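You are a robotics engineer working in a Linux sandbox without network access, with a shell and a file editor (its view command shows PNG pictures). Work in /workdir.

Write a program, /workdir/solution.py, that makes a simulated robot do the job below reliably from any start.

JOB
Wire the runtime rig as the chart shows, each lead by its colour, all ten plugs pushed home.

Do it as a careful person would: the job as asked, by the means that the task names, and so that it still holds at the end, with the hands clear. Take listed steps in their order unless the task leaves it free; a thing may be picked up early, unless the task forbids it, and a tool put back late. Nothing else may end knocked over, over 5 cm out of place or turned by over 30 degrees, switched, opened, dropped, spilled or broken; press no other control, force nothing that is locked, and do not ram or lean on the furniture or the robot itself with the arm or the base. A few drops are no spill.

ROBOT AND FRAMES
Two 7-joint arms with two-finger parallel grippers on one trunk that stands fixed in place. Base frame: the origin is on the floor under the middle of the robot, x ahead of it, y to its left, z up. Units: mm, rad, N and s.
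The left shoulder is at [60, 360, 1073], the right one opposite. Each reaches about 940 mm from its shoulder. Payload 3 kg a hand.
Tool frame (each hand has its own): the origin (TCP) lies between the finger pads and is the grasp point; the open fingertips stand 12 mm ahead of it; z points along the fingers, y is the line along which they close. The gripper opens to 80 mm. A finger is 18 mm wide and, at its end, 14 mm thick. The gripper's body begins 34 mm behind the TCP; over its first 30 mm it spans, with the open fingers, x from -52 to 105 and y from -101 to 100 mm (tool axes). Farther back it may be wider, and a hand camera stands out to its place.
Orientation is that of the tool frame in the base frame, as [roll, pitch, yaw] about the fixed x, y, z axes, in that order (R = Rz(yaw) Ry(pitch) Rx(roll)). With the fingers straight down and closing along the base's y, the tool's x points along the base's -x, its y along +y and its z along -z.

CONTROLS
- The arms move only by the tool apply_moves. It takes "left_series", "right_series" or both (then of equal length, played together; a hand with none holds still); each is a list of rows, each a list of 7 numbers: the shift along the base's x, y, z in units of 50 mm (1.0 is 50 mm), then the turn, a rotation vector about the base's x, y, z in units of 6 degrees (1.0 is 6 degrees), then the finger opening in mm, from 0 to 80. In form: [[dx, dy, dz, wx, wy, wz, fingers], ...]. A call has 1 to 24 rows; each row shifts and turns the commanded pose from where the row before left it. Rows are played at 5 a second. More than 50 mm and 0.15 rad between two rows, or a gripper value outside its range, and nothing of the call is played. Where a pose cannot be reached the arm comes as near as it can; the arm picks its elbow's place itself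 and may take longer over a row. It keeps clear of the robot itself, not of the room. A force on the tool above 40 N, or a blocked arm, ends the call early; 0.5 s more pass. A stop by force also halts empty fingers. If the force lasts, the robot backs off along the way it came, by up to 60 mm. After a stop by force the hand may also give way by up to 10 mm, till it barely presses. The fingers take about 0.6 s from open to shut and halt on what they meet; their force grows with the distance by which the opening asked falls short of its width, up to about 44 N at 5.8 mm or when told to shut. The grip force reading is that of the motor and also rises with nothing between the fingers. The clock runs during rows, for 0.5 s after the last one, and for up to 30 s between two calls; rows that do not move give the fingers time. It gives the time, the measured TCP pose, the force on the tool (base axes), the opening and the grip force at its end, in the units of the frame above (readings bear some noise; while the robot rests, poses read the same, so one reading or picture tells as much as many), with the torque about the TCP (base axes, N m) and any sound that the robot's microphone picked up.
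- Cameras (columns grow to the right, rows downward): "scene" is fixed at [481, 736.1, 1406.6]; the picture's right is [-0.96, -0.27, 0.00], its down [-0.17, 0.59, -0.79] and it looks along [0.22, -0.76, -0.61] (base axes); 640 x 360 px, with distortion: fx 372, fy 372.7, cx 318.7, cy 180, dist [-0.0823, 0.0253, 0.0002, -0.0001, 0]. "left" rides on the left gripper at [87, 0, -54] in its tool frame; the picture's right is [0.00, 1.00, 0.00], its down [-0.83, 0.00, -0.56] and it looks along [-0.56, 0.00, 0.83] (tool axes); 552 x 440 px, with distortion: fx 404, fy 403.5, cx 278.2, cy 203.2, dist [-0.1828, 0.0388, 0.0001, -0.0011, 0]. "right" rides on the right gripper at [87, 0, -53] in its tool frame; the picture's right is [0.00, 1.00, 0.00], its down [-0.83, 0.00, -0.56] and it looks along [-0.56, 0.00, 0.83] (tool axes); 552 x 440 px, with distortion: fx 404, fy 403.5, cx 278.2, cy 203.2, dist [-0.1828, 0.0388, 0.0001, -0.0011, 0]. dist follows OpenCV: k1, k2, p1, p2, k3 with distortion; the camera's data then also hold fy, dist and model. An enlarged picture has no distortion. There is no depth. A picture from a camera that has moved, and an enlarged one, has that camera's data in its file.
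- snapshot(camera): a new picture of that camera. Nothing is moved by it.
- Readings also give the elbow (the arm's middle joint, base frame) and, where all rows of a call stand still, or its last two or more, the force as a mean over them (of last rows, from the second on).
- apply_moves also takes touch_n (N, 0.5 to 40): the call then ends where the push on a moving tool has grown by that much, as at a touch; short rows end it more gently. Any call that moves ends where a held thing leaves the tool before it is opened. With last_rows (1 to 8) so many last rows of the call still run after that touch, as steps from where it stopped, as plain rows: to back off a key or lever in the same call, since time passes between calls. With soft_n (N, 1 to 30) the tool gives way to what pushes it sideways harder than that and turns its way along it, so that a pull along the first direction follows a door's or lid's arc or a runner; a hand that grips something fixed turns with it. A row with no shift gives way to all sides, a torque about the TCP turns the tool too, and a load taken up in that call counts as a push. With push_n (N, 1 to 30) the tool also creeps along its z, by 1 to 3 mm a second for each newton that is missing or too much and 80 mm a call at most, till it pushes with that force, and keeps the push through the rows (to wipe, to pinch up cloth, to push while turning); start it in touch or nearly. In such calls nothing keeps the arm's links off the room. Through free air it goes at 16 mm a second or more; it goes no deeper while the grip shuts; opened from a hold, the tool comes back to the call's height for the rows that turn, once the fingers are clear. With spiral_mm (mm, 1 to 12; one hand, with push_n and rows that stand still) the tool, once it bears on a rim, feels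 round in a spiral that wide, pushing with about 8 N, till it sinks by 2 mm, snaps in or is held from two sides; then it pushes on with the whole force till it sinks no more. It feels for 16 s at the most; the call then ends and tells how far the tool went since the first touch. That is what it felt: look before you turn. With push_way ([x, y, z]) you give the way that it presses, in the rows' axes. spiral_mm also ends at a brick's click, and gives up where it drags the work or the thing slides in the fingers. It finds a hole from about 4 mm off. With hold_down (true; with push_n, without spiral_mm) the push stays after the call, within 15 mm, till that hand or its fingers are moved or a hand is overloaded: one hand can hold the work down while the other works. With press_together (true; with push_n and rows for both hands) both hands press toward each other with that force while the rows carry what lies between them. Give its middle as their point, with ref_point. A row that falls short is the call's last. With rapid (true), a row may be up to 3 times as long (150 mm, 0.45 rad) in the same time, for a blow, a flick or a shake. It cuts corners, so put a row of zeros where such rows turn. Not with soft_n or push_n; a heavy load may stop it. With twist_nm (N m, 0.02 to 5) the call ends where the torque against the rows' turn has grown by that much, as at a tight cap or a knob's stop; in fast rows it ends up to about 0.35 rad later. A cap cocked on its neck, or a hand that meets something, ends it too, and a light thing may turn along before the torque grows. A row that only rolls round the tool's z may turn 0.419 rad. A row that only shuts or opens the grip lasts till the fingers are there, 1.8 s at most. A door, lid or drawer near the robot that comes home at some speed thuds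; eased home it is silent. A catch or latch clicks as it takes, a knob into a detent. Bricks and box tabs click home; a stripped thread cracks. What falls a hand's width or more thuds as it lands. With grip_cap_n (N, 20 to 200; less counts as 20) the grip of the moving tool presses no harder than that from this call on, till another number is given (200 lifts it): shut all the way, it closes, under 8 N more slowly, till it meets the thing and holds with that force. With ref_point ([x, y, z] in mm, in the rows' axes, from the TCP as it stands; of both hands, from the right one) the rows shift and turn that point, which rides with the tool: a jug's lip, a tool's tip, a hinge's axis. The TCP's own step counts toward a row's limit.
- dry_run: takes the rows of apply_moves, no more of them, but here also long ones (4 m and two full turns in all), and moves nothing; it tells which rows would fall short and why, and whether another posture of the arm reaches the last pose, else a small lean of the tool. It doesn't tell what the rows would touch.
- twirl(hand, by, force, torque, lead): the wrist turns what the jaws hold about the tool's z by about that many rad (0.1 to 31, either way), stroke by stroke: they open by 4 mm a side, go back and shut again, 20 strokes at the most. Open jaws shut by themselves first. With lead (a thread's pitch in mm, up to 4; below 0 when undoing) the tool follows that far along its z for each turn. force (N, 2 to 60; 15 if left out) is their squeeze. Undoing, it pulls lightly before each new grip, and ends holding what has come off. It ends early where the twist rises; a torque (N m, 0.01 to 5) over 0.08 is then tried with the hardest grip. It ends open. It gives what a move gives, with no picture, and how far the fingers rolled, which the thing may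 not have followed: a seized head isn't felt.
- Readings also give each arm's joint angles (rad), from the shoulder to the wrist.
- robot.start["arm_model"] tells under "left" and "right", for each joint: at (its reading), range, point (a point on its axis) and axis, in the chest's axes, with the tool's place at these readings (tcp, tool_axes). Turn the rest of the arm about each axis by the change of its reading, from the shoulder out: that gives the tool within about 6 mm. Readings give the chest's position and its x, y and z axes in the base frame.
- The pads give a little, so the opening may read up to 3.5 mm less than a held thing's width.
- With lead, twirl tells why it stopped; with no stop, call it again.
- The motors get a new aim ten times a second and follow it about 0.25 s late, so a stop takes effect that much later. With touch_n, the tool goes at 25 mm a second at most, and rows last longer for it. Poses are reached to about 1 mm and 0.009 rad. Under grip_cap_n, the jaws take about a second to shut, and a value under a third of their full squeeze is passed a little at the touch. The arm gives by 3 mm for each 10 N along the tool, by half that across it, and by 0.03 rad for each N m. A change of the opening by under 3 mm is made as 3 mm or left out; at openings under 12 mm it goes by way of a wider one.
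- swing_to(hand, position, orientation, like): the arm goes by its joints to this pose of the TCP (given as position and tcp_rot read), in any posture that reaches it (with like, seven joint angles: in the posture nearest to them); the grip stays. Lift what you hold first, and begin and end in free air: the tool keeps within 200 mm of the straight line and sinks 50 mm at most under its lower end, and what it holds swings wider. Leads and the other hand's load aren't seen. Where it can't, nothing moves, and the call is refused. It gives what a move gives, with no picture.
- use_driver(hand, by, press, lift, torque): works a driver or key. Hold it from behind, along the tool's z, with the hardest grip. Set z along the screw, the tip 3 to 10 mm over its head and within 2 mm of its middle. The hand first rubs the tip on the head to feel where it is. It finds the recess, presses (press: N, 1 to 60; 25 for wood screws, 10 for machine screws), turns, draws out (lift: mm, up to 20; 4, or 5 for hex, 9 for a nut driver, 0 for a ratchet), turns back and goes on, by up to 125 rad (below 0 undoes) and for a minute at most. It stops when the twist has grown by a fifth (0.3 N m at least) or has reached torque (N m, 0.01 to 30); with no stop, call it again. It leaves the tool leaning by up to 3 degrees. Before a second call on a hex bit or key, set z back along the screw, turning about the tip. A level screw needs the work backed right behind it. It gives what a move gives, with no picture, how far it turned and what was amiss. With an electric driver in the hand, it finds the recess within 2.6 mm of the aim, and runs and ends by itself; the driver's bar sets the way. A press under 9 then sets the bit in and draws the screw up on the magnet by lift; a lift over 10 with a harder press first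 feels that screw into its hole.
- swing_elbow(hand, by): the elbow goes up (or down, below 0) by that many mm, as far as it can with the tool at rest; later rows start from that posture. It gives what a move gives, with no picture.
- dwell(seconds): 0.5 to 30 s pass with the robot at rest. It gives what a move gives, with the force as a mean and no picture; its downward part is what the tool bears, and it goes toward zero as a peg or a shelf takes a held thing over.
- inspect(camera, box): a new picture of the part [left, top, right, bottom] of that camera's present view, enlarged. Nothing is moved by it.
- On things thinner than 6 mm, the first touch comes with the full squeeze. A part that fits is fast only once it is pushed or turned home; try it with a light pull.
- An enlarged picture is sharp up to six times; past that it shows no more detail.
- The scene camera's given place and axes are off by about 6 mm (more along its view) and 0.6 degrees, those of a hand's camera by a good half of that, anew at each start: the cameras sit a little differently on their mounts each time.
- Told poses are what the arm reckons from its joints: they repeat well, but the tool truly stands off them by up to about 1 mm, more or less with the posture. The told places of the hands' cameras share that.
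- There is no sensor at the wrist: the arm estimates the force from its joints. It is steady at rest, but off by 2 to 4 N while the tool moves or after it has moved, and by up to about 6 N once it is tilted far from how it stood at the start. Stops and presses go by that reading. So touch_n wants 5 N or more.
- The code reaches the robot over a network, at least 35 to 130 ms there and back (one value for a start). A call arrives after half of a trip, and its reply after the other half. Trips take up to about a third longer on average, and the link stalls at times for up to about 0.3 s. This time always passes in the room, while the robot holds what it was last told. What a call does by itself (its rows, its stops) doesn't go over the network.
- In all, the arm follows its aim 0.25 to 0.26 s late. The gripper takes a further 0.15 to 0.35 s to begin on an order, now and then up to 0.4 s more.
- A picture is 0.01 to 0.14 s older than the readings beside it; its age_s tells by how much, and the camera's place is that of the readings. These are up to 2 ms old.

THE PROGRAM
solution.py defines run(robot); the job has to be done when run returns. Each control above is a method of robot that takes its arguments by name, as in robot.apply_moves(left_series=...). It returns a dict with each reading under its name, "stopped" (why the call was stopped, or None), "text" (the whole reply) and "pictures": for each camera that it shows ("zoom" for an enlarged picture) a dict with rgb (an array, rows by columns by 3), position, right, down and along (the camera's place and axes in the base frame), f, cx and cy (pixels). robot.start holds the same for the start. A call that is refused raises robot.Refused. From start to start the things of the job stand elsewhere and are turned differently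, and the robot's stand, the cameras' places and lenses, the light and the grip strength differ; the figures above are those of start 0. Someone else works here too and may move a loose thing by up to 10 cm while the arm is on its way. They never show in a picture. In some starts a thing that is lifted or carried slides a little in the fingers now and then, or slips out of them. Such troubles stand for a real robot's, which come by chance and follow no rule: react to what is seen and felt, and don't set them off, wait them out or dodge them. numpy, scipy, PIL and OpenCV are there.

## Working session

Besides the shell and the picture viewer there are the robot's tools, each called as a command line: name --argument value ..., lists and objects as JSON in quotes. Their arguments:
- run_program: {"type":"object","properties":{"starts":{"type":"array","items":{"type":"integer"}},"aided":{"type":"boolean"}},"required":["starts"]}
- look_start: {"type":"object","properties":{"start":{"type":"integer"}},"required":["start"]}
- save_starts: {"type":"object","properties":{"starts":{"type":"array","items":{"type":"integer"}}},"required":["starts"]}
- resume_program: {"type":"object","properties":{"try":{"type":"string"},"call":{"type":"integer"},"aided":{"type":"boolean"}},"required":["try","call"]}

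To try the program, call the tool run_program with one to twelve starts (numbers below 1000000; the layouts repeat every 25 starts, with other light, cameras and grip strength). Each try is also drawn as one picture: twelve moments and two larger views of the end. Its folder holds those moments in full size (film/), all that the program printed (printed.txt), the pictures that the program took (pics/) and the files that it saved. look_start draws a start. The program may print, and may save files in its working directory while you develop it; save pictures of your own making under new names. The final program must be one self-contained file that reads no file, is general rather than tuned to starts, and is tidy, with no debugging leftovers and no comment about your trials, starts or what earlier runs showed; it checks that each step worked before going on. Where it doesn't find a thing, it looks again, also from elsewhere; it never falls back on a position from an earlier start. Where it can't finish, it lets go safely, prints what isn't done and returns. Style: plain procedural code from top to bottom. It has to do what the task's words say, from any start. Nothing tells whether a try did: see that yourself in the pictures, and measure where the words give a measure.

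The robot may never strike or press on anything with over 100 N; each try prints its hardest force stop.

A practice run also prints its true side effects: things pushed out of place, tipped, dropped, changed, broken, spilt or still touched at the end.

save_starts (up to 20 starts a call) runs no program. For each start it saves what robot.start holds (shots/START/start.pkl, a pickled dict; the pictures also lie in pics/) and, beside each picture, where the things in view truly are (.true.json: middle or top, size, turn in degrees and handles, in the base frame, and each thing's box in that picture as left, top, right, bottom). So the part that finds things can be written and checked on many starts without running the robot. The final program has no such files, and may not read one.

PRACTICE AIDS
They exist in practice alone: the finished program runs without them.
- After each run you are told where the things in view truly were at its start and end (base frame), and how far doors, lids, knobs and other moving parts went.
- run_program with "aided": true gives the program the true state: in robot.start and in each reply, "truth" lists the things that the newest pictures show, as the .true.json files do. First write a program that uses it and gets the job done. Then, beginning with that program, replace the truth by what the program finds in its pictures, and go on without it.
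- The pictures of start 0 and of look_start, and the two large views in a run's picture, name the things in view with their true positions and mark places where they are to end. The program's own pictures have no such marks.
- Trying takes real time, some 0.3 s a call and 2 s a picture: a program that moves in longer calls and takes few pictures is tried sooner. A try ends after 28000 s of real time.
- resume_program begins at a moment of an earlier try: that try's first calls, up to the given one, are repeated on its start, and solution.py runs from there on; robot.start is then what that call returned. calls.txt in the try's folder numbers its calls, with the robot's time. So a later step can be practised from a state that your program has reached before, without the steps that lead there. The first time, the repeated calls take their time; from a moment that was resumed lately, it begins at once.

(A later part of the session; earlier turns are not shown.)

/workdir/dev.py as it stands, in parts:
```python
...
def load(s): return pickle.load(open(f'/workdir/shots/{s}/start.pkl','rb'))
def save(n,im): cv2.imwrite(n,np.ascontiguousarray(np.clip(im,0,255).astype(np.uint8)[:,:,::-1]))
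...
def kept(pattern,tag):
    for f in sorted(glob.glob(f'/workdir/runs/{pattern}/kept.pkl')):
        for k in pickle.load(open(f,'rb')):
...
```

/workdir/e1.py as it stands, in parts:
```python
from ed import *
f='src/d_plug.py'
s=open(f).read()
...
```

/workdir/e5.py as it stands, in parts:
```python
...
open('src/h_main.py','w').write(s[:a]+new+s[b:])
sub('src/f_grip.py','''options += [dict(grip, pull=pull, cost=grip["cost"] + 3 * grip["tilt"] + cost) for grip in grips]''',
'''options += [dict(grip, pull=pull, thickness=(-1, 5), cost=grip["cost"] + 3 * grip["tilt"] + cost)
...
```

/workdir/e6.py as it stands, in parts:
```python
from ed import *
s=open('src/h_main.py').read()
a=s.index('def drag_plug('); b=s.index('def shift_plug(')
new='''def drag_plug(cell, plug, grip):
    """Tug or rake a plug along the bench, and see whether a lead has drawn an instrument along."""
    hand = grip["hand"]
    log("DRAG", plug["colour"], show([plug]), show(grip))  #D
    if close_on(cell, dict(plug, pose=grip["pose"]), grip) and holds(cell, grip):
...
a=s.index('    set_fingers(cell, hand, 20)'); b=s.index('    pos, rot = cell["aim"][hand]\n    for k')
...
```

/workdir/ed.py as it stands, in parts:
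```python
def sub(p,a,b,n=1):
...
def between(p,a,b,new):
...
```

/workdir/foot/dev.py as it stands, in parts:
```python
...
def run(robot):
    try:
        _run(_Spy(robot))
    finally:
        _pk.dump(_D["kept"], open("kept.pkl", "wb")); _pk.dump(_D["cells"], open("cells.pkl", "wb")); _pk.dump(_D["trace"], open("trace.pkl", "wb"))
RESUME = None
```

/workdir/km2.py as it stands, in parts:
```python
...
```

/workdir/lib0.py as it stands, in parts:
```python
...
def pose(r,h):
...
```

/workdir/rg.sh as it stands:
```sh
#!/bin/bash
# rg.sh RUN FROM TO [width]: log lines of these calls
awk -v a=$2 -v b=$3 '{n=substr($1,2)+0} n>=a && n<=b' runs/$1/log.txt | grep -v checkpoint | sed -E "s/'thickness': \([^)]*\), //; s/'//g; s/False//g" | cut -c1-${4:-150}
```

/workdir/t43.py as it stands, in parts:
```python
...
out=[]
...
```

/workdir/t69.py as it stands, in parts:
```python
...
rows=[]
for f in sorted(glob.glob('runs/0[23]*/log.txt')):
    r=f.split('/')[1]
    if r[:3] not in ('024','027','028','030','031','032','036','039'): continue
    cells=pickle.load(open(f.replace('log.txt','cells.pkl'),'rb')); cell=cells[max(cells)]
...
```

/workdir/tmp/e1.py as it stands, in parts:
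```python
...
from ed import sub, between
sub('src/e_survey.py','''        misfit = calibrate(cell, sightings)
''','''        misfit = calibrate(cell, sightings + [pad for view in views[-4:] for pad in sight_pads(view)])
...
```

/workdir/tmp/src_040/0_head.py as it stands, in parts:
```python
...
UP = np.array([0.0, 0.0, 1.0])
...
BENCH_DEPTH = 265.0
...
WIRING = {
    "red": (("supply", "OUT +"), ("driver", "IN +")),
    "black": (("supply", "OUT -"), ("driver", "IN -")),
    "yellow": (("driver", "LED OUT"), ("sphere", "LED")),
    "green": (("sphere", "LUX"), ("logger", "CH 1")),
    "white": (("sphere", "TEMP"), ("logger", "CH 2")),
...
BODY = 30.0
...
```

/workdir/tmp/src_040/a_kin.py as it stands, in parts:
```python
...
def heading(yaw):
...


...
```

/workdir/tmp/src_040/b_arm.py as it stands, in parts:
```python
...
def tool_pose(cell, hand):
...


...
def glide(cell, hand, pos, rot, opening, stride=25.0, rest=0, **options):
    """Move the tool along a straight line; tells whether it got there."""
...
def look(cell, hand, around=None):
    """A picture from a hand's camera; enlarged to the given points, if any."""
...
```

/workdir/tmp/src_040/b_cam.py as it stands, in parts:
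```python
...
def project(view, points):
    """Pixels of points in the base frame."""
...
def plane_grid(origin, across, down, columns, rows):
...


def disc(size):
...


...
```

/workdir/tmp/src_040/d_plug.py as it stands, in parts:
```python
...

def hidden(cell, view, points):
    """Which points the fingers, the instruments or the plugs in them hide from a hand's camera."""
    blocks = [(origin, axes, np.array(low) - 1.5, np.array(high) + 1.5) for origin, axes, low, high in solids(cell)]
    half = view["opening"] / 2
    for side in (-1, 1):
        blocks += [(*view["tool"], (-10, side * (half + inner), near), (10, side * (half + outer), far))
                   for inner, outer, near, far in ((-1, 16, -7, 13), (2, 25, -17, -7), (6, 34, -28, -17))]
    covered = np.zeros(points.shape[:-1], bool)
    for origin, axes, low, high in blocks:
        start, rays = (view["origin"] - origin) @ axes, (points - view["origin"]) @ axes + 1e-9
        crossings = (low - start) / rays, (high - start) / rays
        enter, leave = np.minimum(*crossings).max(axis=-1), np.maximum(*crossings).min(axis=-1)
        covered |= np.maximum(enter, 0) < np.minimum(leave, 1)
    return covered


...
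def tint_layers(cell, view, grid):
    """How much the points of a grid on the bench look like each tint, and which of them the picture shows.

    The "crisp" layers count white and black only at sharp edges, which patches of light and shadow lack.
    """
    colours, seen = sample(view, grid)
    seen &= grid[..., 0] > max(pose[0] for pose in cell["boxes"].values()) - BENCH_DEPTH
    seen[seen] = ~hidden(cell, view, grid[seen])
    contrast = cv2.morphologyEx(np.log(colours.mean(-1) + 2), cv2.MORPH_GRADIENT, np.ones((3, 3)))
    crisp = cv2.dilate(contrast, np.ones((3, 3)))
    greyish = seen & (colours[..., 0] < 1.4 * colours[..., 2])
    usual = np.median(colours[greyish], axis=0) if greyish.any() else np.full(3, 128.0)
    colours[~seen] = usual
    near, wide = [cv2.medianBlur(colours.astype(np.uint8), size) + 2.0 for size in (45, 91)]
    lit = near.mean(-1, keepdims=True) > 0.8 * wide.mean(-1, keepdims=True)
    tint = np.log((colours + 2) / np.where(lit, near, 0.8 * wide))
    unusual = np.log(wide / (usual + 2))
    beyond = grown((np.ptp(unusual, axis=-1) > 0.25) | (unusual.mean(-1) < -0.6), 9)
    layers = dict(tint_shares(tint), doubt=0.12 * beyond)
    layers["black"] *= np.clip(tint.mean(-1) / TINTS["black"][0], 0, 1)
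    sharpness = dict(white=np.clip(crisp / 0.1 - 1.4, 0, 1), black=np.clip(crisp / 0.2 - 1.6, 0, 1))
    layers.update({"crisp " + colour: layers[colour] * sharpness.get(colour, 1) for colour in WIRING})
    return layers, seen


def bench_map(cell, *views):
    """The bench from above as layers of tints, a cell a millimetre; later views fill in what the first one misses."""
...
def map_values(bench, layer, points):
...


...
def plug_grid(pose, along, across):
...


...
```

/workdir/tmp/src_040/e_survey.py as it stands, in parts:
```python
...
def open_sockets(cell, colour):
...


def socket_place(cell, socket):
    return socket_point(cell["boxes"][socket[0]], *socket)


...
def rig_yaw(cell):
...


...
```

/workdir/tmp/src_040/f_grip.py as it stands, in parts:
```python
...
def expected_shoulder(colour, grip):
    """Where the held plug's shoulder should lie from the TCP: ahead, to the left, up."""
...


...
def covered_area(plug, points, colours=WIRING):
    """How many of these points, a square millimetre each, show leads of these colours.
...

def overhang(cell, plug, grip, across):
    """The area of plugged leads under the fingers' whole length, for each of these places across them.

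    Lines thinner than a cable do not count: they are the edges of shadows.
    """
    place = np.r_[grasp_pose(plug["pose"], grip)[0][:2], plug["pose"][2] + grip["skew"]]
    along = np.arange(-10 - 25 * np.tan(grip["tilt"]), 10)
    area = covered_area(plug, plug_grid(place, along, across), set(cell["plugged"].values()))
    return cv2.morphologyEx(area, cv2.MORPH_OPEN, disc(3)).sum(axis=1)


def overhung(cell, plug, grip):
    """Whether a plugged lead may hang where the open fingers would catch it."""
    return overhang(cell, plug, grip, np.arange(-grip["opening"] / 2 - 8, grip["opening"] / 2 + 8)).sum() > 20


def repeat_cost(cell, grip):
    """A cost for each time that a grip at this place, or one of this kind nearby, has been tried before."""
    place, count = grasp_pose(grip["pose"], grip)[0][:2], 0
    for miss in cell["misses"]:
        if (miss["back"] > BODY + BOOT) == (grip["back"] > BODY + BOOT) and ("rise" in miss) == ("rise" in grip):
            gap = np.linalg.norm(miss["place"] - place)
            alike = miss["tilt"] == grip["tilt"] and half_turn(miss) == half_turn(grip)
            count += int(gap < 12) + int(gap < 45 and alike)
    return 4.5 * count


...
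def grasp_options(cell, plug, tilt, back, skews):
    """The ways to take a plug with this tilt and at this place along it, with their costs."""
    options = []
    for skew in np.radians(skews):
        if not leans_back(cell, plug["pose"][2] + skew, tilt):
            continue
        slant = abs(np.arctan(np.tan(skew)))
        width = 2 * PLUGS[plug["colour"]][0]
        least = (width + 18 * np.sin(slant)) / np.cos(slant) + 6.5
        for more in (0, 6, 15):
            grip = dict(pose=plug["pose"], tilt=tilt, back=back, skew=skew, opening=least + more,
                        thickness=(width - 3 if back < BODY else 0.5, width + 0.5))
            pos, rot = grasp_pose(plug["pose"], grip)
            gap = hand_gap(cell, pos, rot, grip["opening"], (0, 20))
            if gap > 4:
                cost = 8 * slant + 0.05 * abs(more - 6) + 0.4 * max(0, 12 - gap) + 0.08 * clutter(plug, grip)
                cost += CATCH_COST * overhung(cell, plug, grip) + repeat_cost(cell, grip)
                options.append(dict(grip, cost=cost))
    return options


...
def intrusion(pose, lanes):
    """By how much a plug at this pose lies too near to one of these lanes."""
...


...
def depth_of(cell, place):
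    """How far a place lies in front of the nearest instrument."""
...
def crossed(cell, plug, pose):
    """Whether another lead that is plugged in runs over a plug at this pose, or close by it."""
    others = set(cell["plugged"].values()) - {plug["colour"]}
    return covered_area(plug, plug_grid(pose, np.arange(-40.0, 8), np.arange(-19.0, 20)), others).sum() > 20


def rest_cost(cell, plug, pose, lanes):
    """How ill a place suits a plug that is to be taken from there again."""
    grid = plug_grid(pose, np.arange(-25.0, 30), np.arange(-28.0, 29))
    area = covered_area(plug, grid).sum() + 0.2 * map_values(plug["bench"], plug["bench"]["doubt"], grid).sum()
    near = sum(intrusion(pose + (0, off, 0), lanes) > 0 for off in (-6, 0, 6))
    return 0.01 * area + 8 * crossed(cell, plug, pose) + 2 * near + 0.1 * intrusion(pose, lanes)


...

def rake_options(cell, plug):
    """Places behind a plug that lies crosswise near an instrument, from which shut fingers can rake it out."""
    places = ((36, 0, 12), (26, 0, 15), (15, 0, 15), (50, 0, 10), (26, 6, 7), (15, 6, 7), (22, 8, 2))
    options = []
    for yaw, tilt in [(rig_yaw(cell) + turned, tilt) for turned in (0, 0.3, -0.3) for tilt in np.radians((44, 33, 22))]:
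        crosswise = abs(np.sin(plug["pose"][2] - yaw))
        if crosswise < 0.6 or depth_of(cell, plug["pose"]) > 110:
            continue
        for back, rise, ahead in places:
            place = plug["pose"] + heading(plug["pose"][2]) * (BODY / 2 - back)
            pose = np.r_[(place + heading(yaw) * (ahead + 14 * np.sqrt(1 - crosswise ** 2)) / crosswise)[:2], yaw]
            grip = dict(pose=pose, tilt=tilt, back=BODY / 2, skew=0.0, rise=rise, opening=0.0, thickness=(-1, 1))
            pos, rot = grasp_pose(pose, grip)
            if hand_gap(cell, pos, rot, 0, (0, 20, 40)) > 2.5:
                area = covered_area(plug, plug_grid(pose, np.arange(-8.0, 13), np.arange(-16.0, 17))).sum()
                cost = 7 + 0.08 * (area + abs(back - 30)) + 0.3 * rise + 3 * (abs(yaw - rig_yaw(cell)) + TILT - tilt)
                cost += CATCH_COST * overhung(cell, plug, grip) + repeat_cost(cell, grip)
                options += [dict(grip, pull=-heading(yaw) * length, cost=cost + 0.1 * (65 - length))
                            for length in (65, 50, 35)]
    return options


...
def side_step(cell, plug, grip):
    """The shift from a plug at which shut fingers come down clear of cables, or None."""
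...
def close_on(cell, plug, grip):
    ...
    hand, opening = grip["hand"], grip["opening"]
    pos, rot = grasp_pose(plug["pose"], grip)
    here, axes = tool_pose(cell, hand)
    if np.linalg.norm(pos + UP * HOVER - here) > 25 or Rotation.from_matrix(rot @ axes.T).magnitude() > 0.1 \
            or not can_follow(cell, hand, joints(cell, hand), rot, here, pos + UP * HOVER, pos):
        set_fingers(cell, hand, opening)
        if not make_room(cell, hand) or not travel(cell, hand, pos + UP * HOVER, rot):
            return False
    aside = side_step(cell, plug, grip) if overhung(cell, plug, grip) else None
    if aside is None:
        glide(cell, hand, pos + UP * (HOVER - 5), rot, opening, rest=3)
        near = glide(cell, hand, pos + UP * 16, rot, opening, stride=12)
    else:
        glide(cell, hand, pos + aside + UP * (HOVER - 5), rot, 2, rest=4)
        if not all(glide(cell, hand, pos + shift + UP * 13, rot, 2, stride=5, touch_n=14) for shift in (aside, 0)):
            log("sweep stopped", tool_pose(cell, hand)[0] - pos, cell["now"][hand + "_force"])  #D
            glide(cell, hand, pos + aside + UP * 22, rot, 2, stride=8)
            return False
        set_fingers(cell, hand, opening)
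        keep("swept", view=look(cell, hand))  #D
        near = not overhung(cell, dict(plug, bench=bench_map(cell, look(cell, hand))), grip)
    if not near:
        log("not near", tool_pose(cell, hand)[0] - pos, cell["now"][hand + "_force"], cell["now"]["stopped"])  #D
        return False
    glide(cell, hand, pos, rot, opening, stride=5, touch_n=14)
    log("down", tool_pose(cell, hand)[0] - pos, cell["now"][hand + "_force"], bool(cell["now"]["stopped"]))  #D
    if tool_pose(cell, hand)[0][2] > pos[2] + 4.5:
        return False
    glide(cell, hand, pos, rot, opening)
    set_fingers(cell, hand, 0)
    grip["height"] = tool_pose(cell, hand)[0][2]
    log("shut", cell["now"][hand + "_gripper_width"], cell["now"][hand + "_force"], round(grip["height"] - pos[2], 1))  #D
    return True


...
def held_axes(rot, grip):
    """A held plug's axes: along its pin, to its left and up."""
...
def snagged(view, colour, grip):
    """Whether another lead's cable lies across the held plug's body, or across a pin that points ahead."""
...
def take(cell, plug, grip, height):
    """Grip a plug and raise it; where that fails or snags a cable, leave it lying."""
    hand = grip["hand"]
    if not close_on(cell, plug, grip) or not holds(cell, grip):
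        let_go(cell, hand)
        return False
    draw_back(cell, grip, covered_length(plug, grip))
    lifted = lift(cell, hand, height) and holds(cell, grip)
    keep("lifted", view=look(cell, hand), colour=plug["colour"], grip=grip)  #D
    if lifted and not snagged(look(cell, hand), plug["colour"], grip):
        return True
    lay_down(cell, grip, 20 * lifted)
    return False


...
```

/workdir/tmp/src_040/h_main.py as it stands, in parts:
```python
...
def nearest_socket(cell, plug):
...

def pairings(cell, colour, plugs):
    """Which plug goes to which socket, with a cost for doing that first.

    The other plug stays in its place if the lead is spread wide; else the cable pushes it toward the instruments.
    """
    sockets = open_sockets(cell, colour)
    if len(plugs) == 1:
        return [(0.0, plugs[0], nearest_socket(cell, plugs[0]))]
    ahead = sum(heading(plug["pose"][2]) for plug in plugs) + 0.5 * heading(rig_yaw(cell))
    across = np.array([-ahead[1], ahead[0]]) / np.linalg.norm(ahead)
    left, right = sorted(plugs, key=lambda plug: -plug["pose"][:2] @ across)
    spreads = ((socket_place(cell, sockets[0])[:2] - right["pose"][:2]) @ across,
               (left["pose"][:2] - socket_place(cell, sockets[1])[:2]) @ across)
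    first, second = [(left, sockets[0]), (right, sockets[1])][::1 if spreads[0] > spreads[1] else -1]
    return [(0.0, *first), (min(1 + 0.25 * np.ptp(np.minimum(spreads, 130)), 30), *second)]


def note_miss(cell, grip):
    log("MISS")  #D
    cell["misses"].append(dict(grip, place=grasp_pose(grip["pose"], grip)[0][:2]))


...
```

```bash
cd /workdir && ./rg.sh 040_start351 264 285 200 | grep -v push; grep -h "\] down" runs/03[0269]*/log.txt runs/040*/log.txt | python3 -c "
import sys,re,numpy as np
R=[]
for l in sys.stdin:
    m=re.search(r'down \[(.*?)\] \[(.*?)\] (\w+)',l); R.append((float(m[1].split()[2]),float(m[2].split(',')[2]),m[3]=='True'))
R=np.array(R); print(len(R),np.histogram(R[:,0],[-5,1,1.5,2,2.5,3,3.5,4,4.5,8,50])[0]); print(R[(R[:,0]>1.5)&(R[:,0]<4.6)].round(1).tolist())"
python3 km2.py 6 0.57 040_start351 245:seek 268:close 040_start352 190:seek 213:close 040_start357 228:seek 250:seek 262:seek 282:seek 290:lifted 300:seek 330:seek 365:lifted 040_start358 170:seek 178:close 352:lanes 358:lifted 368:lanes 388:lifted 040_start370 115:seek 140:seek 160:seek 298:lanes 309:lifted 320:lanes
```

```text
[264] seek yellow -129 [[578.3, -127.7, -84.6, 79.9], [596.3, -104.9, -102.6, 64.2]] true []
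[264] plan yellow (driver, LED OUT) 0.0 [[596.3, -104.9, -102.6, 64.2]] {tilt: 0.56, back: 23.0, skew: 0.35, opening: 31.82, cost: 11.62, roll: 0.0, hand: right}
[264] plan yellow (sphere, LED) 30 [[578.3, -127.7, -84.6, 79.9]] None
[267] close [[578.8, -127.8, -85.2, 89.2], [594.5, -115.6, -100.6, 71.1], [595.8, -108.7, -101.3, 66.0]] true []
[267] replan {tilt: 0.56, back: 23.0, skew: 0.17, opening: 27.86, cost: 8.76, roll: 0.0, hand: right}
[272] down [0.2 1.4 3. ] [3.9, 3.7, 5.3] True
[274] shut 10.9 [0.7, 4.0, 11.9] 2.5
[274] DRAW 13.0
[278] foreign 0.0 []
[283] foreign 0.0 []
[284] shoulder [ 29.9 -1.5 -12.4] true []
[284] socket (driver, LED OUT) [739.3 -86.9 782. ] [739.3 -32.9  0. ] [] force [-0.3, 1.7, 1.2]
951 [889   5  13  15  12   6   1   1   3   6]
[[1.7, 4.6, 0.0], [3.0, 5.5, 0.0], [1.7, 3.0, 0.0], [2.2, 5.5, 0.0], [1.8, 3.2, 0.0], [2.1, 4.1, 0.0], [2.5, 5.2, 0.0], [2.3, 6.6, 0.0], [3.4, 6.2, 0.0], [1.6, 1.7, 0.0], [2.0, 6.3, 0.0], [3.2, 7.9, 0.0], [2.5, 7.7, 0.0], [2.0, 3.7, 0.0], [2.5, 7.2, 0.0], [2.6, 4.5, 0.0], [2.7, 7.5, 0.0], [2.4, 5.8, 0.0], [2.1, 4.3, 0.0], [1.8, 7.7, 0.0], [1.9, 7.4, 0.0], [2.2, 6.0, 0.0], [1.9, -0.2, 0.0], [2.9, 5.1, 0.0], [3.0, 7.8, 0.0], [2.7, 4.4, 0.0], [2.7, 7.6, 0.0], [3.8, 9.6, 0.0], [2.2, 4.6, 0.0], [2.5, 6.6, 0.0], [2.2, 4.2, 0.0], [2.0, 6.6, 0.0], [2.2, 3.8, 0.0], [2.4, 5.2, 0.0], [3.3, 7.0, 0.0], [2.4, 5.1, 0.0], [3.0, 5.3, 1.0], [1.7, 5.4, 0.0], [4.0, 10.6, 0.0], [1.6, 1.8, 0.0], [2.5, 5.7, 0.0], [1.9, 2.5, 0.0], [2.6, 4.6, 0.0], [2.8, 7.1, 0.0], [1.8, 4.8, 0.0], [2.4, 9.2, 0.0]]
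```

View /workdir/tmp/a.png

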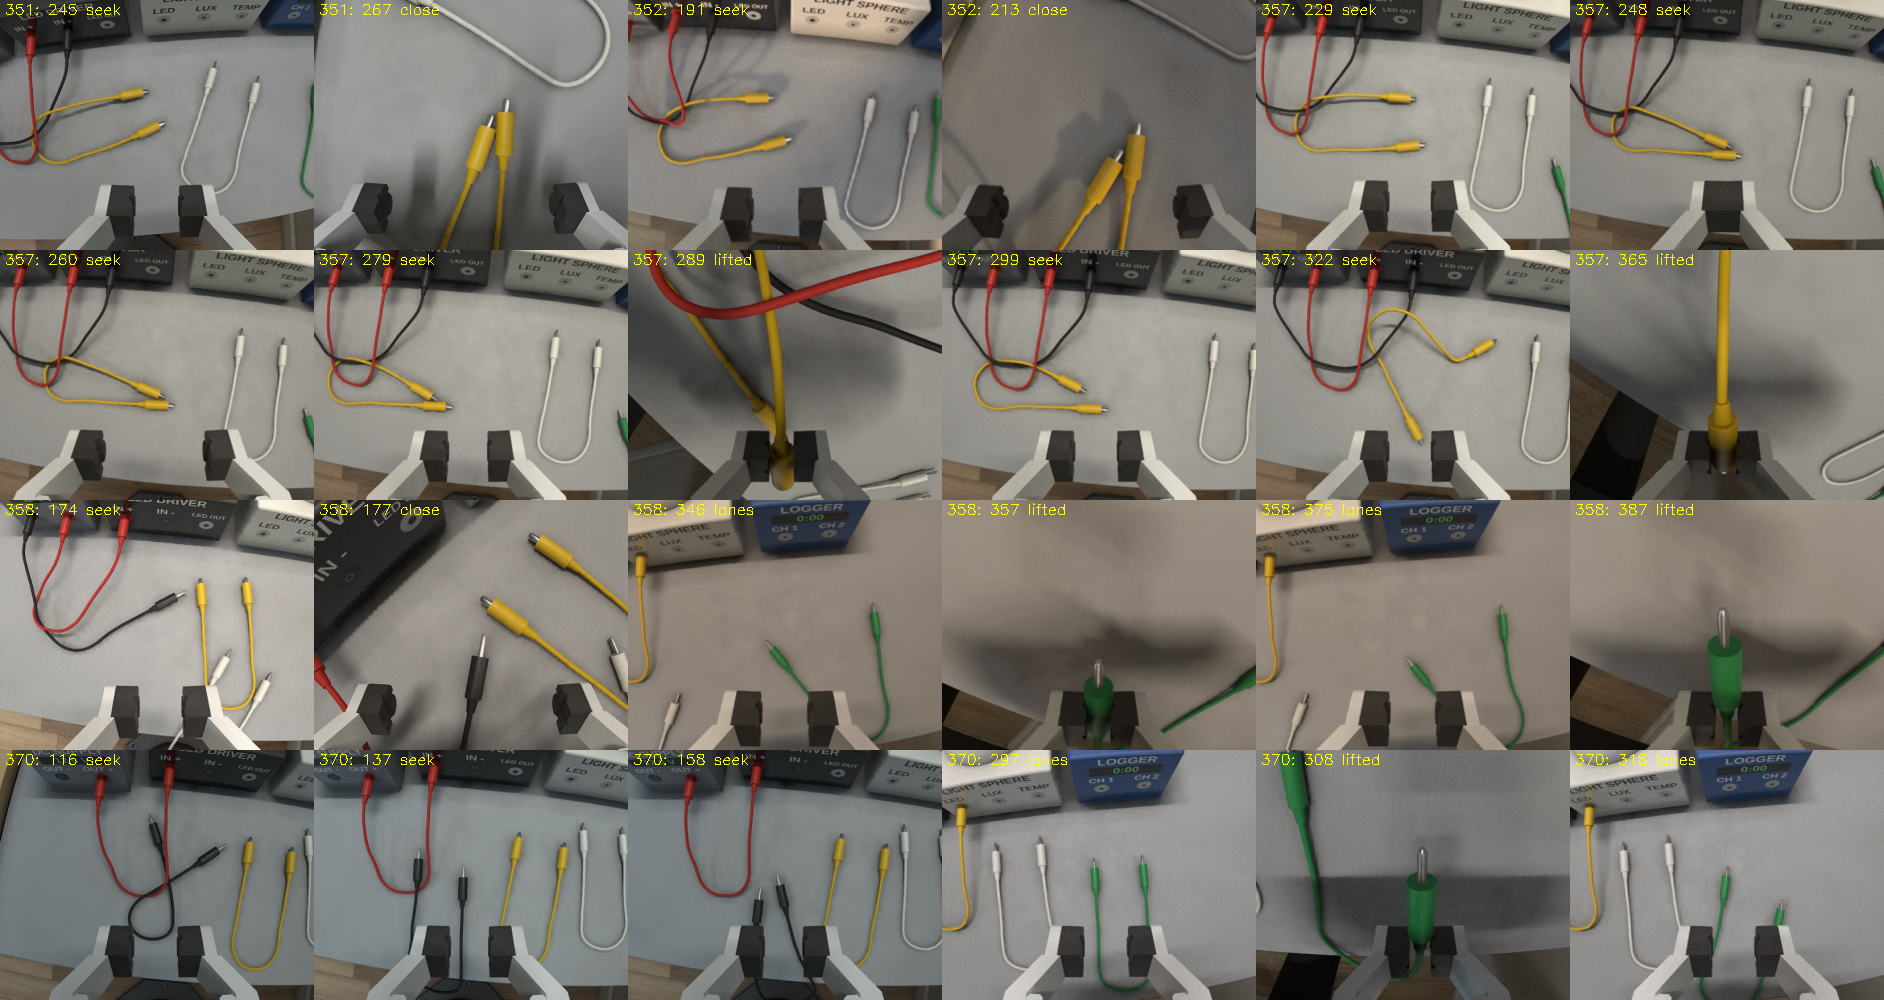

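```bash
cd /workdir && cat > t73.py <<'EOF'
from dev import *
import dev
ims=[]; n=0; out=[]
def lg(*a): out.append(a)
dev.log=lg
for pat in ('028*','03[0269]*','04*'):
  for k in kept(pat,'lifted'):
    n+=1; out.clear(); g=k['grip']
    if k['view']['opening']<0.5: continue
    if snagged(k['view'],k['colour'],g):
        im=k['view']['rgb'].copy(); pos,rot=k['view']['tool']; fr=held_axes(rot,g); sh=pos+fr@(expected_shoulder(k['colour'],g)+UP*2)
        P=project(k['view'],np.array([sh+fr@(a,b,0) for a,b in ((-26,-2.6),(-26,2.6),(-4,2.6),(-4,-2.6))])).astype(np.int32)
        cv2.polylines(im,[P],True,(255,0,255),1); im=im[150:440,170:390].copy()
        cv2.putText(im,f"{k['run'][9:]}:{k['call']} t{np.degrees(g['tilt']):.0f} b{g['back']}",(2,12),0,.45,(255,255,0),1)
        cv2.putText(im,f"a{out[0][1]:.0f} s{max(out[0][2],default=0)} w{k['view']['opening']:.1f}",(2,28),0,.45,(255,255,0),1); ims.append(im)
print(n,len(ims))
while len(ims)%8: ims.append(ims[0]*0)
save('tmp/b.png',np.vstack([np.hstack(ims[i:i+8]) for i in range(0,len(ims),8)]))
EOF
python3 t73.py; python3 km2.py 6 0.57 040_start354 165:seek 185:seek 040_start363 150:seek 156:close 165:seek 187:seek 040_start364 125:seek 167:seek 187:seek 208:seek 230:seek 250:seek 272:seek 040_start363 435:seek 462:seek 472:swept 487:swept 525:seek 550:seek 560:swept 568:seek 590:seek 620:seek 642:seek
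```

```text
896 7
```

View /workdir/tmp/b.png

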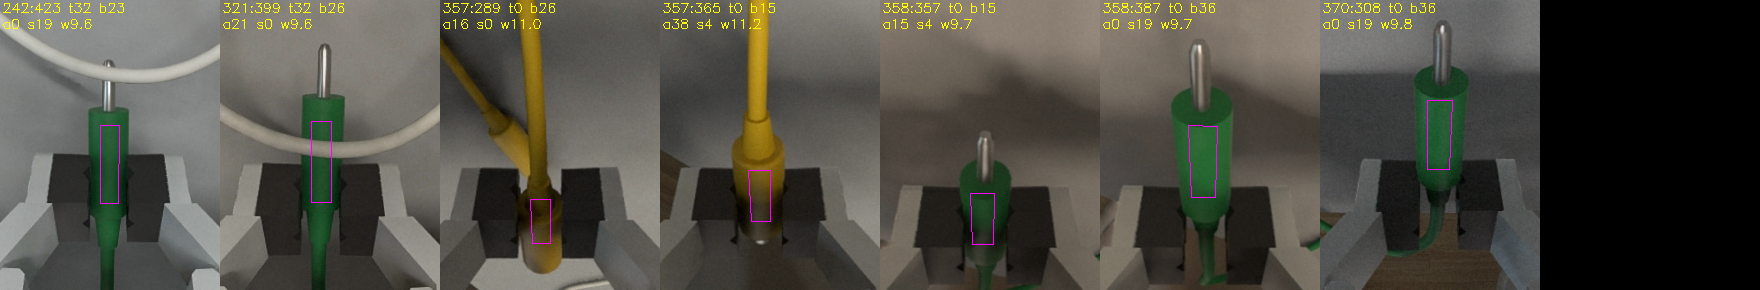

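View /workdir/tmp/a.png

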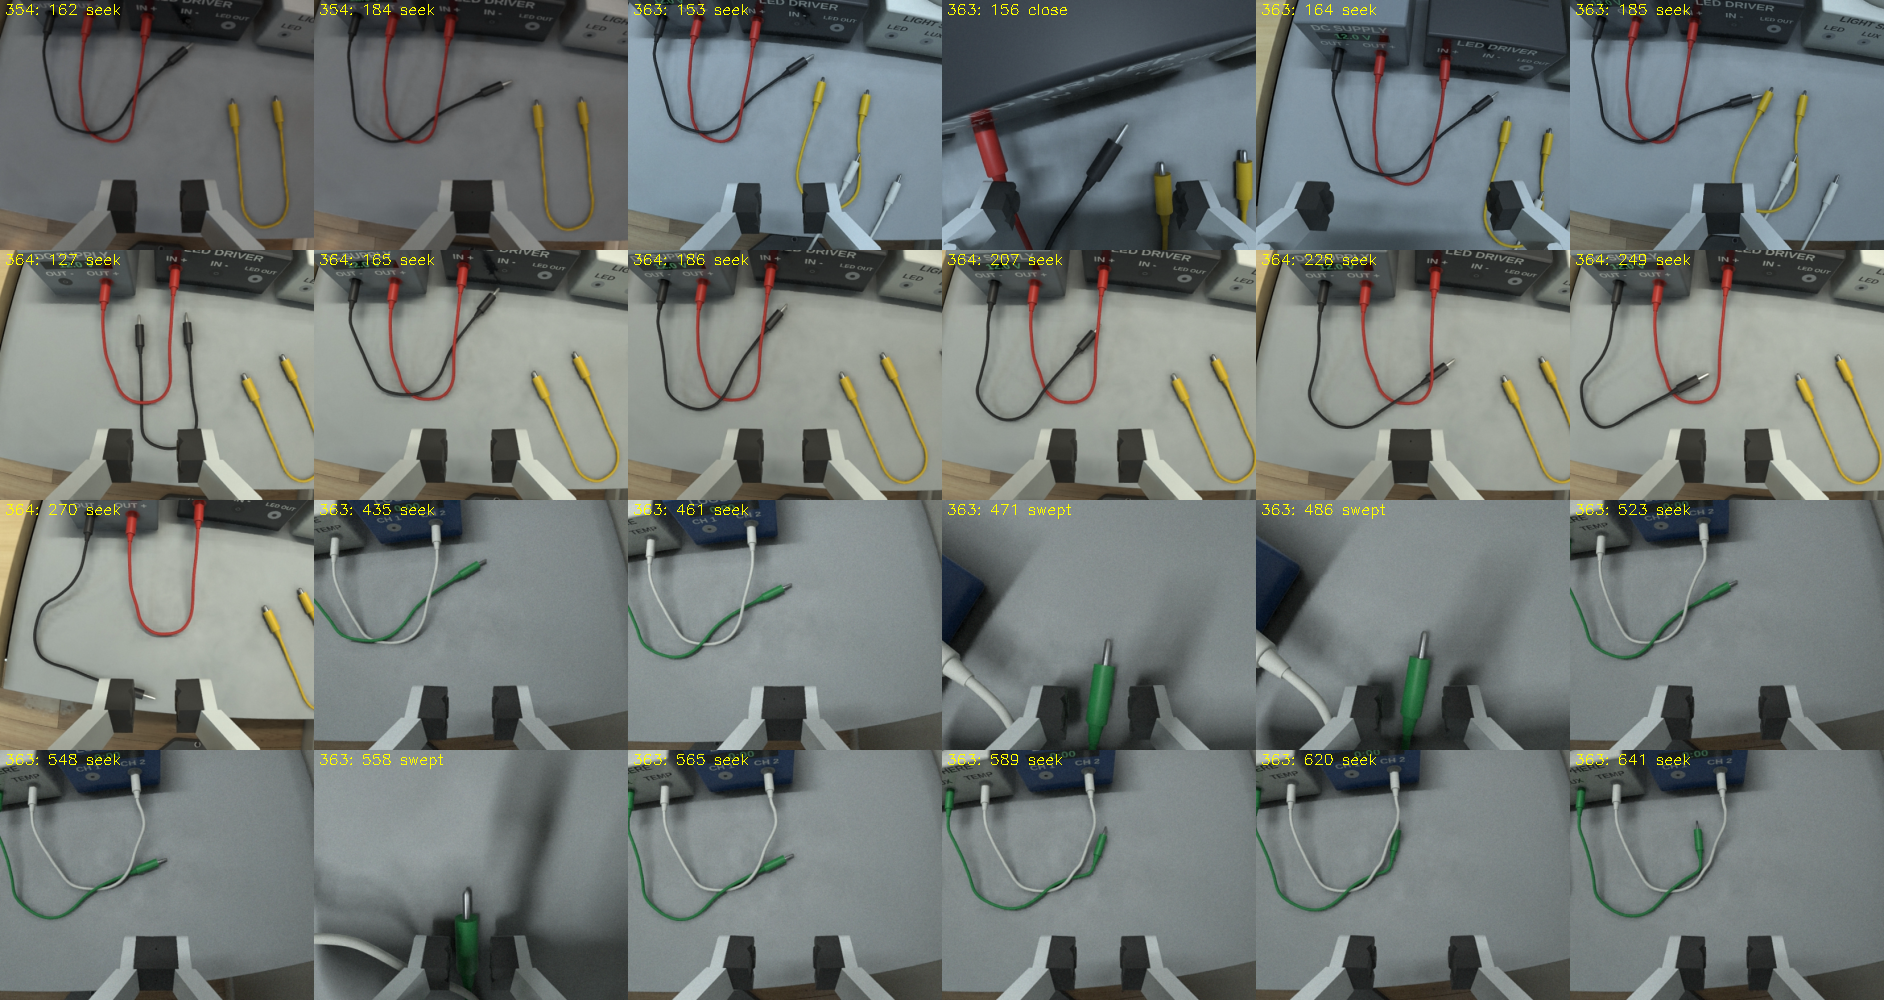

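```bash
cd /workdir && cat > t74.py <<'EOF'
from dev import *
import re
ims=[]
for f in sorted(glob.glob('runs/03[0269]*/kept.pkl')+glob.glob('runs/04*/kept.pkl')):
    K=pickle.load(open(f,'rb')); L=open(f.replace('kept.pkl','log.txt')).read(); last=-99
    for i,k in enumerate(K):
        if k['tag']!='swept' or k['view']['opening']<8: continue
        failed=f"[{k['call']+1}] not near" in L
        if not failed or k['call']-last<35 or '241' in f: continue
        last=k['call']
        cell=[q for q in K[:i] if 'cell' in q][-1]['cell']; v=dict(k['view'],rgb=cv2.imdecode(k['view']['rgb'],1)); b=bench_map(cell,v)
        pos,rot=v['tool']; yaw=np.arctan2(-rot[0,1],rot[1,1]); tilt=np.arccos(-rot[2,2]); w=v['opening']
        g=plug_grid(np.r_[pos[:2],yaw],np.arange(-10-25*np.tan(tilt),10),np.arange(-w/2-8,w/2+8)); g[...,2]=746
        im=v['rgb'].copy()
        for c in set(cell['plugged'].values())-{[q for q in K[:i] if 'colour' in q][-1]['colour']}:
            m=cv2.morphologyEx(map_values(b,b['crisp '+c],g),cv2.MORPH_OPEN,disc(3))>.5
            for p in project(v,g[m]).astype(int): cv2.circle(im,tuple(p),1,(255,0,255),-1)
        cv2.polylines(im,[project(v,np.array([g[0,0],g[0,-1],g[-1,-1],g[-1,0]])).astype(np.int32)],True,(0,255,255),1)
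        im=im[180:440,130:430].copy(); cv2.putText(im,f"{f.split('start')[1][:3]}:{k['call']}",(2,12),0,.45,(255,255,0),1); ims.append(im)
print(len(ims)); ims=ims[-18:]
while len(ims)%6: ims.append(ims[0]*0)
save('tmp/a.png',np.vstack([np.hstack(ims[i:i+6]) for i in range(0,len(ims),6)]))
EOF
python3 t74.py; ./rg.sh 040_start364 249 271 260 | grep -E "DRAG b|dragged|seek|plan"
```

```text
20
[249] seek black 156 [[638.9, 209.5, -56.2, 68.5]] true []
[249] plan black (driver, IN -) 0.0 [[638.9, 209.5, -56.2, 68.5]] {tilt: 0.77, back: 20.0, skew: 0.0, opening: 18.5, cost: 42.78, roll: 0.0, hand: left}
[249] DRAG black [[638.9, 209.5, -56.2, 68.5]] {tilt: 0.0, back: 62.0, skew: 3.14, opening: 24.5, cost: 5.2, pull: [-71.0, 37.0], hand: left}
[257] dragged [-71.3 37.  5.5] 
[270] seek black 210 [[536.0, 234.5, -99.9, 84.3]] true []
[270] plan black (driver, IN -) 0.0 [[536.0, 234.5, -99.9, 84.3]] {tilt: 0.77, back: 23.0, skew: 0.56, opening: 37.9, cost: 4.65, roll: 0.0, hand: left}
```

View /workdir/tmp/a.png

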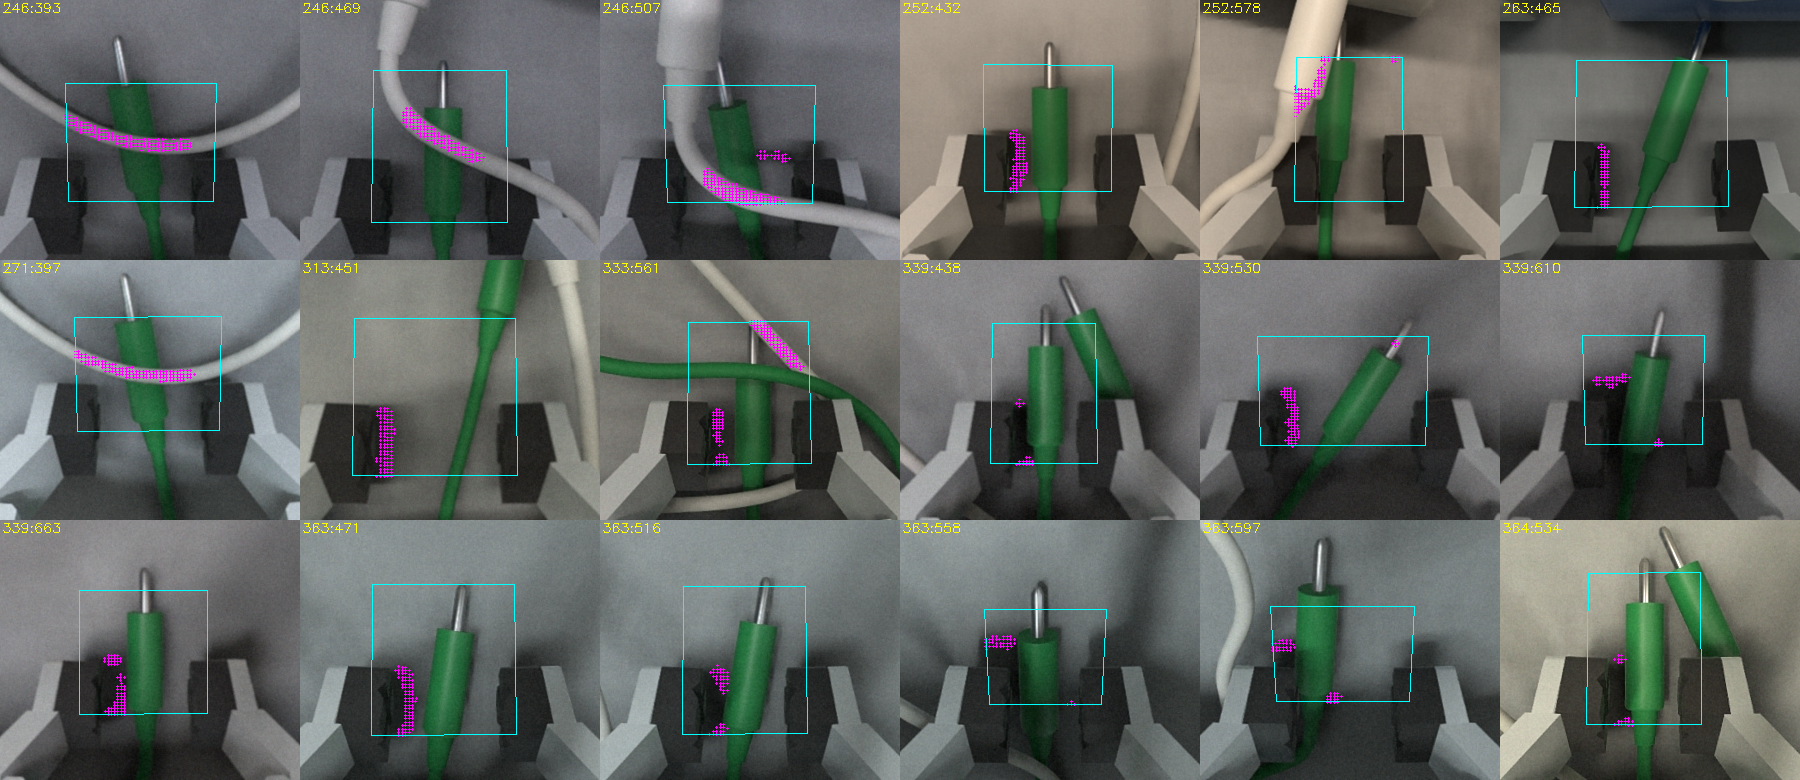

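```bash
cd /workdir && sed -i "s/'036','039')/'036','039','040')/; s/runs\/0\[23\]\*/runs\/0[234]*/" t69.py && python3 t69.py >/dev/null && cat > t75.py <<'EOF'
from dev import *
X,Y,keys=pickle.load(open('tmp/mates2.pkl','rb')); rows=pickle.load(open('tmp/mates.pkl','rb'))
idx={}
for i,k in enumerate(keys): idx[k+tuple((X[i,:2]/25).round())]=i
I=list(idx.values()); X=X[I]; Y=Y[I]; K=[keys[i] for i in I]; print(len(I))
f,s=X[:,0],X[:,1]; df,ds=f-X[:,2],s-X[:,3]
def model(p,f,s):
    t=p[0]+p[1]*f+p[2]*s
    push=p[3]*(f+p[6])*np.clip(1-s/p[4],0,2)
    a=np.radians(t)*p[5]
    return np.c_[push*np.cos(a),-push*np.sin(a),-t]
r=least_squares(lambda p:(model(p,f,s)-Y).ravel(),[-15,.45,.15,1,150,1,0],loss='soft_l1',f_scale=8); print(r.x)
e=abs(model(r.x,f,s)-Y); print(np.median(e,0),np.percentile(e,85,0))
for c in WIRING:
    m=np.array([k[1]==c for k in K]); d=(Y-model(r.x,f,s))[m]; print(c,m.sum(),np.median(d,0),np.median(abs(d),0))
    for sd in (0,1):
        m=np.array([k[1:]==(c,sd) for k in K]); 
        if m.any(): print('   ',sd,m.sum(),np.median((Y-model(r.x,f,s))[m],0))
EOF
python3 t75.py
```

```text
224
[ -7.4    0.29   0.18   0.19 160.48   1.11 142.11]
[ 8.66 10.97  8.38] [38.58 27.21 21.83]
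red 35 [ 1.37  9.4  -6.26] [ 6.36 11.05 10.04]
    0 3 [13.08 -8.31 13.24]
    1 32 [ 0.6  10.27 -9.6 ]
black 49 [ 6.44 -3.43  2.61] [11.95 10.89  6.81]
    0 19 [14.2   0.3   1.86]
    1 30 [ 3.57 -8.13  3.53]
yellow 43 [-2.   -3.92  5.06] [6.66 5.06 7.42]
    0 21 [-1.65 -1.86 14.65]
    1 22 [-4.64 -6.05  3.2 ]
green 56 [10.3   2.15 -0.83] [15.08 13.12  7.78]
    0 35 [10.25  5.76 -3.93]
    1 21 [ 18.74 -12.96  23.04]
white 41 [ 2.47 16.82 -3.44] [ 5.62 16.82 10.61]
    0 7 [-5.92 -2.18 11.51]
    1 34 [ 2.63 20.52 -5.36]
```

```bash
cd /workdir && cat > tmp/e.py <<'EOF'
from ed import sub,between
between('src/h_main.py','def pairings','def note_miss','''def pairings(cell, colour, plugs):
    """Which plug goes to which socket, with a cost for what doing that first does to the other plug.

    Where the lead is spread little, the cable pushes the other plug toward the instruments; where it is spread wide,
    it turns that plug crosswise, which matters close to them.
    """
    sockets = open_sockets(cell, colour)
    if len(plugs) == 1:
        return [(0.0, plugs[0], nearest_socket(cell, plugs[0]))]
    ahead = sum(heading(plug["pose"][2]) for plug in plugs) + 0.5 * heading(rig_yaw(cell))
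    across = np.array([-ahead[1], ahead[0]]) / np.linalg.norm(ahead)
    plugs, costs = sorted(plugs, key=lambda plug: -plug["pose"][:2] @ across), []
    for socket, mate, side in zip(sockets, plugs[::-1], (1, -1)):
        excess = side * (socket_place(cell, socket) - mate["pose"])[:2] @ across - 130
        costs.append(excess ** 2 / 400 if excess < 0 else 0.006 * excess * max(0, 95 - depth_of(cell, mate["pose"])))
    return sorted(zip(np.minimum(costs - np.min(costs), 30), plugs, sockets), key=lambda pairing: pairing[0])


''')
sub('src/f_grip.py','''def overhang(cell, plug, grip, across):
    """The area of plugged leads under the fingers' whole length, for each of these places across them.
''','''def overhang(plug, grip, colours, across):
    """The area of these leads under the fingers' whole length, for each of these places across them.
''')
sub('src/f_grip.py','plug_grid(place, along, across), set(cell["plugged"].values()))','plug_grid(place, along, across), colours)')
between('src/f_grip.py','def overhung','def repeat_cost','''def overhung(plug, grip, colours):
    """Whether one of these leads may hang where the open fingers would catch it."""
    return overhang(plug, grip, colours, np.arange(-grip["opening"] / 2 - 8, grip["opening"] / 2 + 8)).sum() > 20


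''')
sub('src/f_grip.py','CATCH_COST * overhung(cell, plug, grip)','CATCH_COST * overhung(plug, grip, hanging(cell))',2)
sub('src/f_grip.py','overhang(cell, plug, grip, across)','overhang(plug, grip, hanging(cell), across)')
sub('src/f_grip.py','''    aside = side_step(cell, plug, grip) if overhung(cell, plug, grip) else None
''','''    above = [colour for colour in hanging(cell) if overhung(plug, grip, [colour])]
    aside = side_step(cell, plug, grip) if above else None
''')
sub('src/f_grip.py','overhung(cell, dict(plug, bench=bench_map(cell, look(cell, hand))), grip)','overhung(dict(plug, bench=bench_map(cell, look(cell, hand))), grip, above)')
sub('src/f_grip.py','set(cell["plugged"].values()) - {plug["colour"]}','hanging(cell) - {plug["colour"]}',2)
sub('src/e_survey.py','''def socket_place(''','''def hanging(cell):
    """The leads that have a plug in a socket."""
    return set(cell["plugged"].values())


def socket_place(''')
sub('src/f_grip.py','''    if tool_pose(cell, hand)[0][2] > pos[2] + 4.5:
        return False
    glide(cell, hand, pos, rot, opening)
''','''    short = tool_pose(cell, hand)[0][2] - pos[2]
    if short > 3.7:
        return False
    glide(cell, hand, pos + UP * max(0, short - 1), rot, opening)
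''')
# bench edge
sub('src/d_plug.py','max(pose[0] for pose in cell["boxes"].values()) - BENCH_DEPTH','bench_edge(cell)')
sub('src/d_plug.py','''def hidden(''','''def bench_edge(cell):
    """The x up to which the bench surely reaches toward the robot."""
    return max(pose[0] for pose in cell["boxes"].values()) - BENCH_DEPTH


def hidden(''')
sub('src/f_grip.py','''            cost = 2 + 0.02 * (back + length) + 0.15 * max(0, 80 - depth, depth - 200) + 4 * max(0, askew - 0.5) \\
                + rest_cost(cell, plug, end, lanes) + 0.02 * covered_area(plug, track, others).sum()
''','''            cost = 2 + 0.02 * (back + length + covered_area(plug, track, others).sum()) + 4 * max(0, askew - 0.5)
            cost += 0.15 * max(0, 80 - depth) + rest_cost(cell, plug, end, lanes)
''')
sub('src/f_grip.py','''    return 0.01 * area + 8 * crossed(cell, plug, pose) + 2 * near + 0.1 * intrusion(pose, lanes)
''','''    brink = max(0, bench_edge(cell) + 75 - pose[0])
    return 0.01 * area + 8 * crossed(cell, plug, pose) + 2 * near + 0.1 * intrusion(pose, lanes) + 0.25 * brink
''')
# rake
sub('src/f_grip.py','''                options += [dict(grip, pull=-heading(yaw) * length, cost=cost + 0.1 * (65 - length))
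                            for length in (65, 50, 35)]
''','''                options += [dict(grip, pull=-heading(yaw) * length,
                                 cost=cost + 0.1 * (65 - length) + 0.03 * raked_area(plug, yaw, length - ahead))
                            for length in (65, 50, 40, 32)]
''')
sub('src/f_grip.py','''def rake_options(''','''def raked_area(plug, yaw, length):
    """The area of other things that a plug meets, or comes to lie close to, when it is raked that far against yaw."""
    body, steps = np.arange(-BODY / 2, BODY / 2 + 5), np.arange(0, length + 24)
    return covered_area(plug, plane_grid(np.r_[plug["pose"][:2], 0], heading(plug["pose"][2]), -heading(yaw), body, steps)).sum()


def rake_options(''')
# snag guard
sub('src/f_grip.py','''    if lifted and not snagged(look(cell, hand), plug["colour"], grip):
''','''    around = plug_grid(plug["pose"], np.arange(-45.0, 46), np.arange(-30.0, 31))
    alone = covered_area(plug, around, set(WIRING) - {plug["colour"]}).sum() < 40
    if lifted and (alone or not snagged(look(cell, hand), plug["colour"], grip)):
''')
EOF
PYTHONPATH=. python3 tmp/e.py; ./rg.sh 040_start358 174 185 250; ./rg.sh 040_start363 153 164 250; cat t12.py
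```

```text
[174] seek black 110 [[590.8, 108.9, -55.2, 73.4], [550.6, 289.4, -159.4, 55.8]] true []
[174] plan black (driver, IN -) 0.0 [[590.8, 108.9, -55.2, 73.4]] {tilt: 0.77, back: 26.0, skew: 0.17, opening: 27.86, cost: 2.13, roll: 0.0, hand: left}
[177] close [[589.4, 109.4, -55.8, 86.5], [589.4, 109.4, -55.9, 86.5]] true []
[177] replan {tilt: 0.77, back: 26.0, skew: 0.17, opening: 27.86, cost: 2.1, roll: 0.0, hand: left}
[180] down [-0.  0.5 -0.1] [-1.2, -2.4, 1.6] 
[182] shut 1.9 [-1.2, -2.3, 1.8] 0.3
[184] MISS
[153] seek black 68 [[694.5, 62.0, -47.8, 65.6]] true []
[153] plan black (driver, IN -) 0.0 [[694.5, 62.0, -47.8, 65.6]] {tilt: 0.56, back: 26.0, skew: 0.56, opening: 31.9, cost: 10.5, roll: 0.0, hand: left}
[156] close [[693.4, 62.9, -49.2, 90.9], [649.2, 113.4, 131.4, 54.3], [693.4, 63.0, -49.0, 90.9]] true []
[156] replan None
[156] MISS
[160] seek black 62 [] true []
[164] seek black 152 [[695.4, 61.4, -48.7, 75.6]] true []
[164] plan black (driver, IN -) 0.0 [[695.4, 61.4, -48.7, 75.6]] None
[164] DRAG black [[695.4, 61.4, -48.7, 75.6]] {tilt: 0.77, back: 15.0, skew: 0.0, rise: 0.0, opening: 0.0, pull: [-62.0, -19.0], cost: 8.31, hand: left}
import sys; from dev import *
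import dev; dev.log=lambda *a: None
ims=[]; KK={}
for a in sys.argv[1:]:
    run,call=a.split(':'); run=run if '_' in run else '020_start'+run
    if run not in KK: KK[run]=pickle.load(open(f'runs/{run}/kept.pkl','rb'))
    k=min((k for k in KK[run] if k['tag']=='seek'),key=lambda k:abs(k['call']-int(call)))
    dec=lambda v: dict(v,rgb=cv2.imdecode(v['rgb'],1))
    cell=k['cell']; cell['misses']=[]; v=dec(k['view']); b=bench_map(cell,v,*map(dec,k.get('more',[]))); t=time.time(); im=v['rgb'].copy()
    n=len(open_sockets(cell,k['colour'])); plugs=find_plugs(b,k['colour'],n)[:n]
    P=lambda p: tuple(project(v,np.r_[p[:2],746]).astype(int))
    for c,p,s in (pairings(cell,k['colour'],plugs) if plugs else ()):
        g=plan_grip(cell,p,s); sh=plan_shift(cell,p,free_spots(cell,p,s)); d=plan_drag(cell,p)
        f=lambda g: g and ' '.join(f"{x[0]}{np.round(g[x],1)}" for x in('cost','tilt','back','skew','rise') if x in g)
        print(a,s[1],round(c,1),'| grip',f(g),'| shift',f(sh),'| drag',f(d),'|',round(time.time()-t),'s')
        for q in p['course']: cv2.circle(im,P(q),1,(255,0,255),-1)
        if d: q=grasp_pose(d['pose'],d)[0]; cv2.arrowedLine(im,P(q),P(q+d['pull']),(0,255,255),2)
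        if sh: cv2.arrowedLine(im,P(grasp_pose(sh['pose'],sh)[0]),P(sh['aim'][0]),(255,128,0),1)
    cv2.putText(im,a,(4,16),0,.6,(255,255,0),2)
    ims.append(cv2.resize(im,None,fx=.8,fy=.8,interpolation=cv2.INTER_AREA))
while len(ims)%4: ims.append(ims[0]*0)
save('/workdir/tmp/a.png',np.vstack([np.hstack(ims[i:i+4]) for i in range(0,len(ims),4)]))
```

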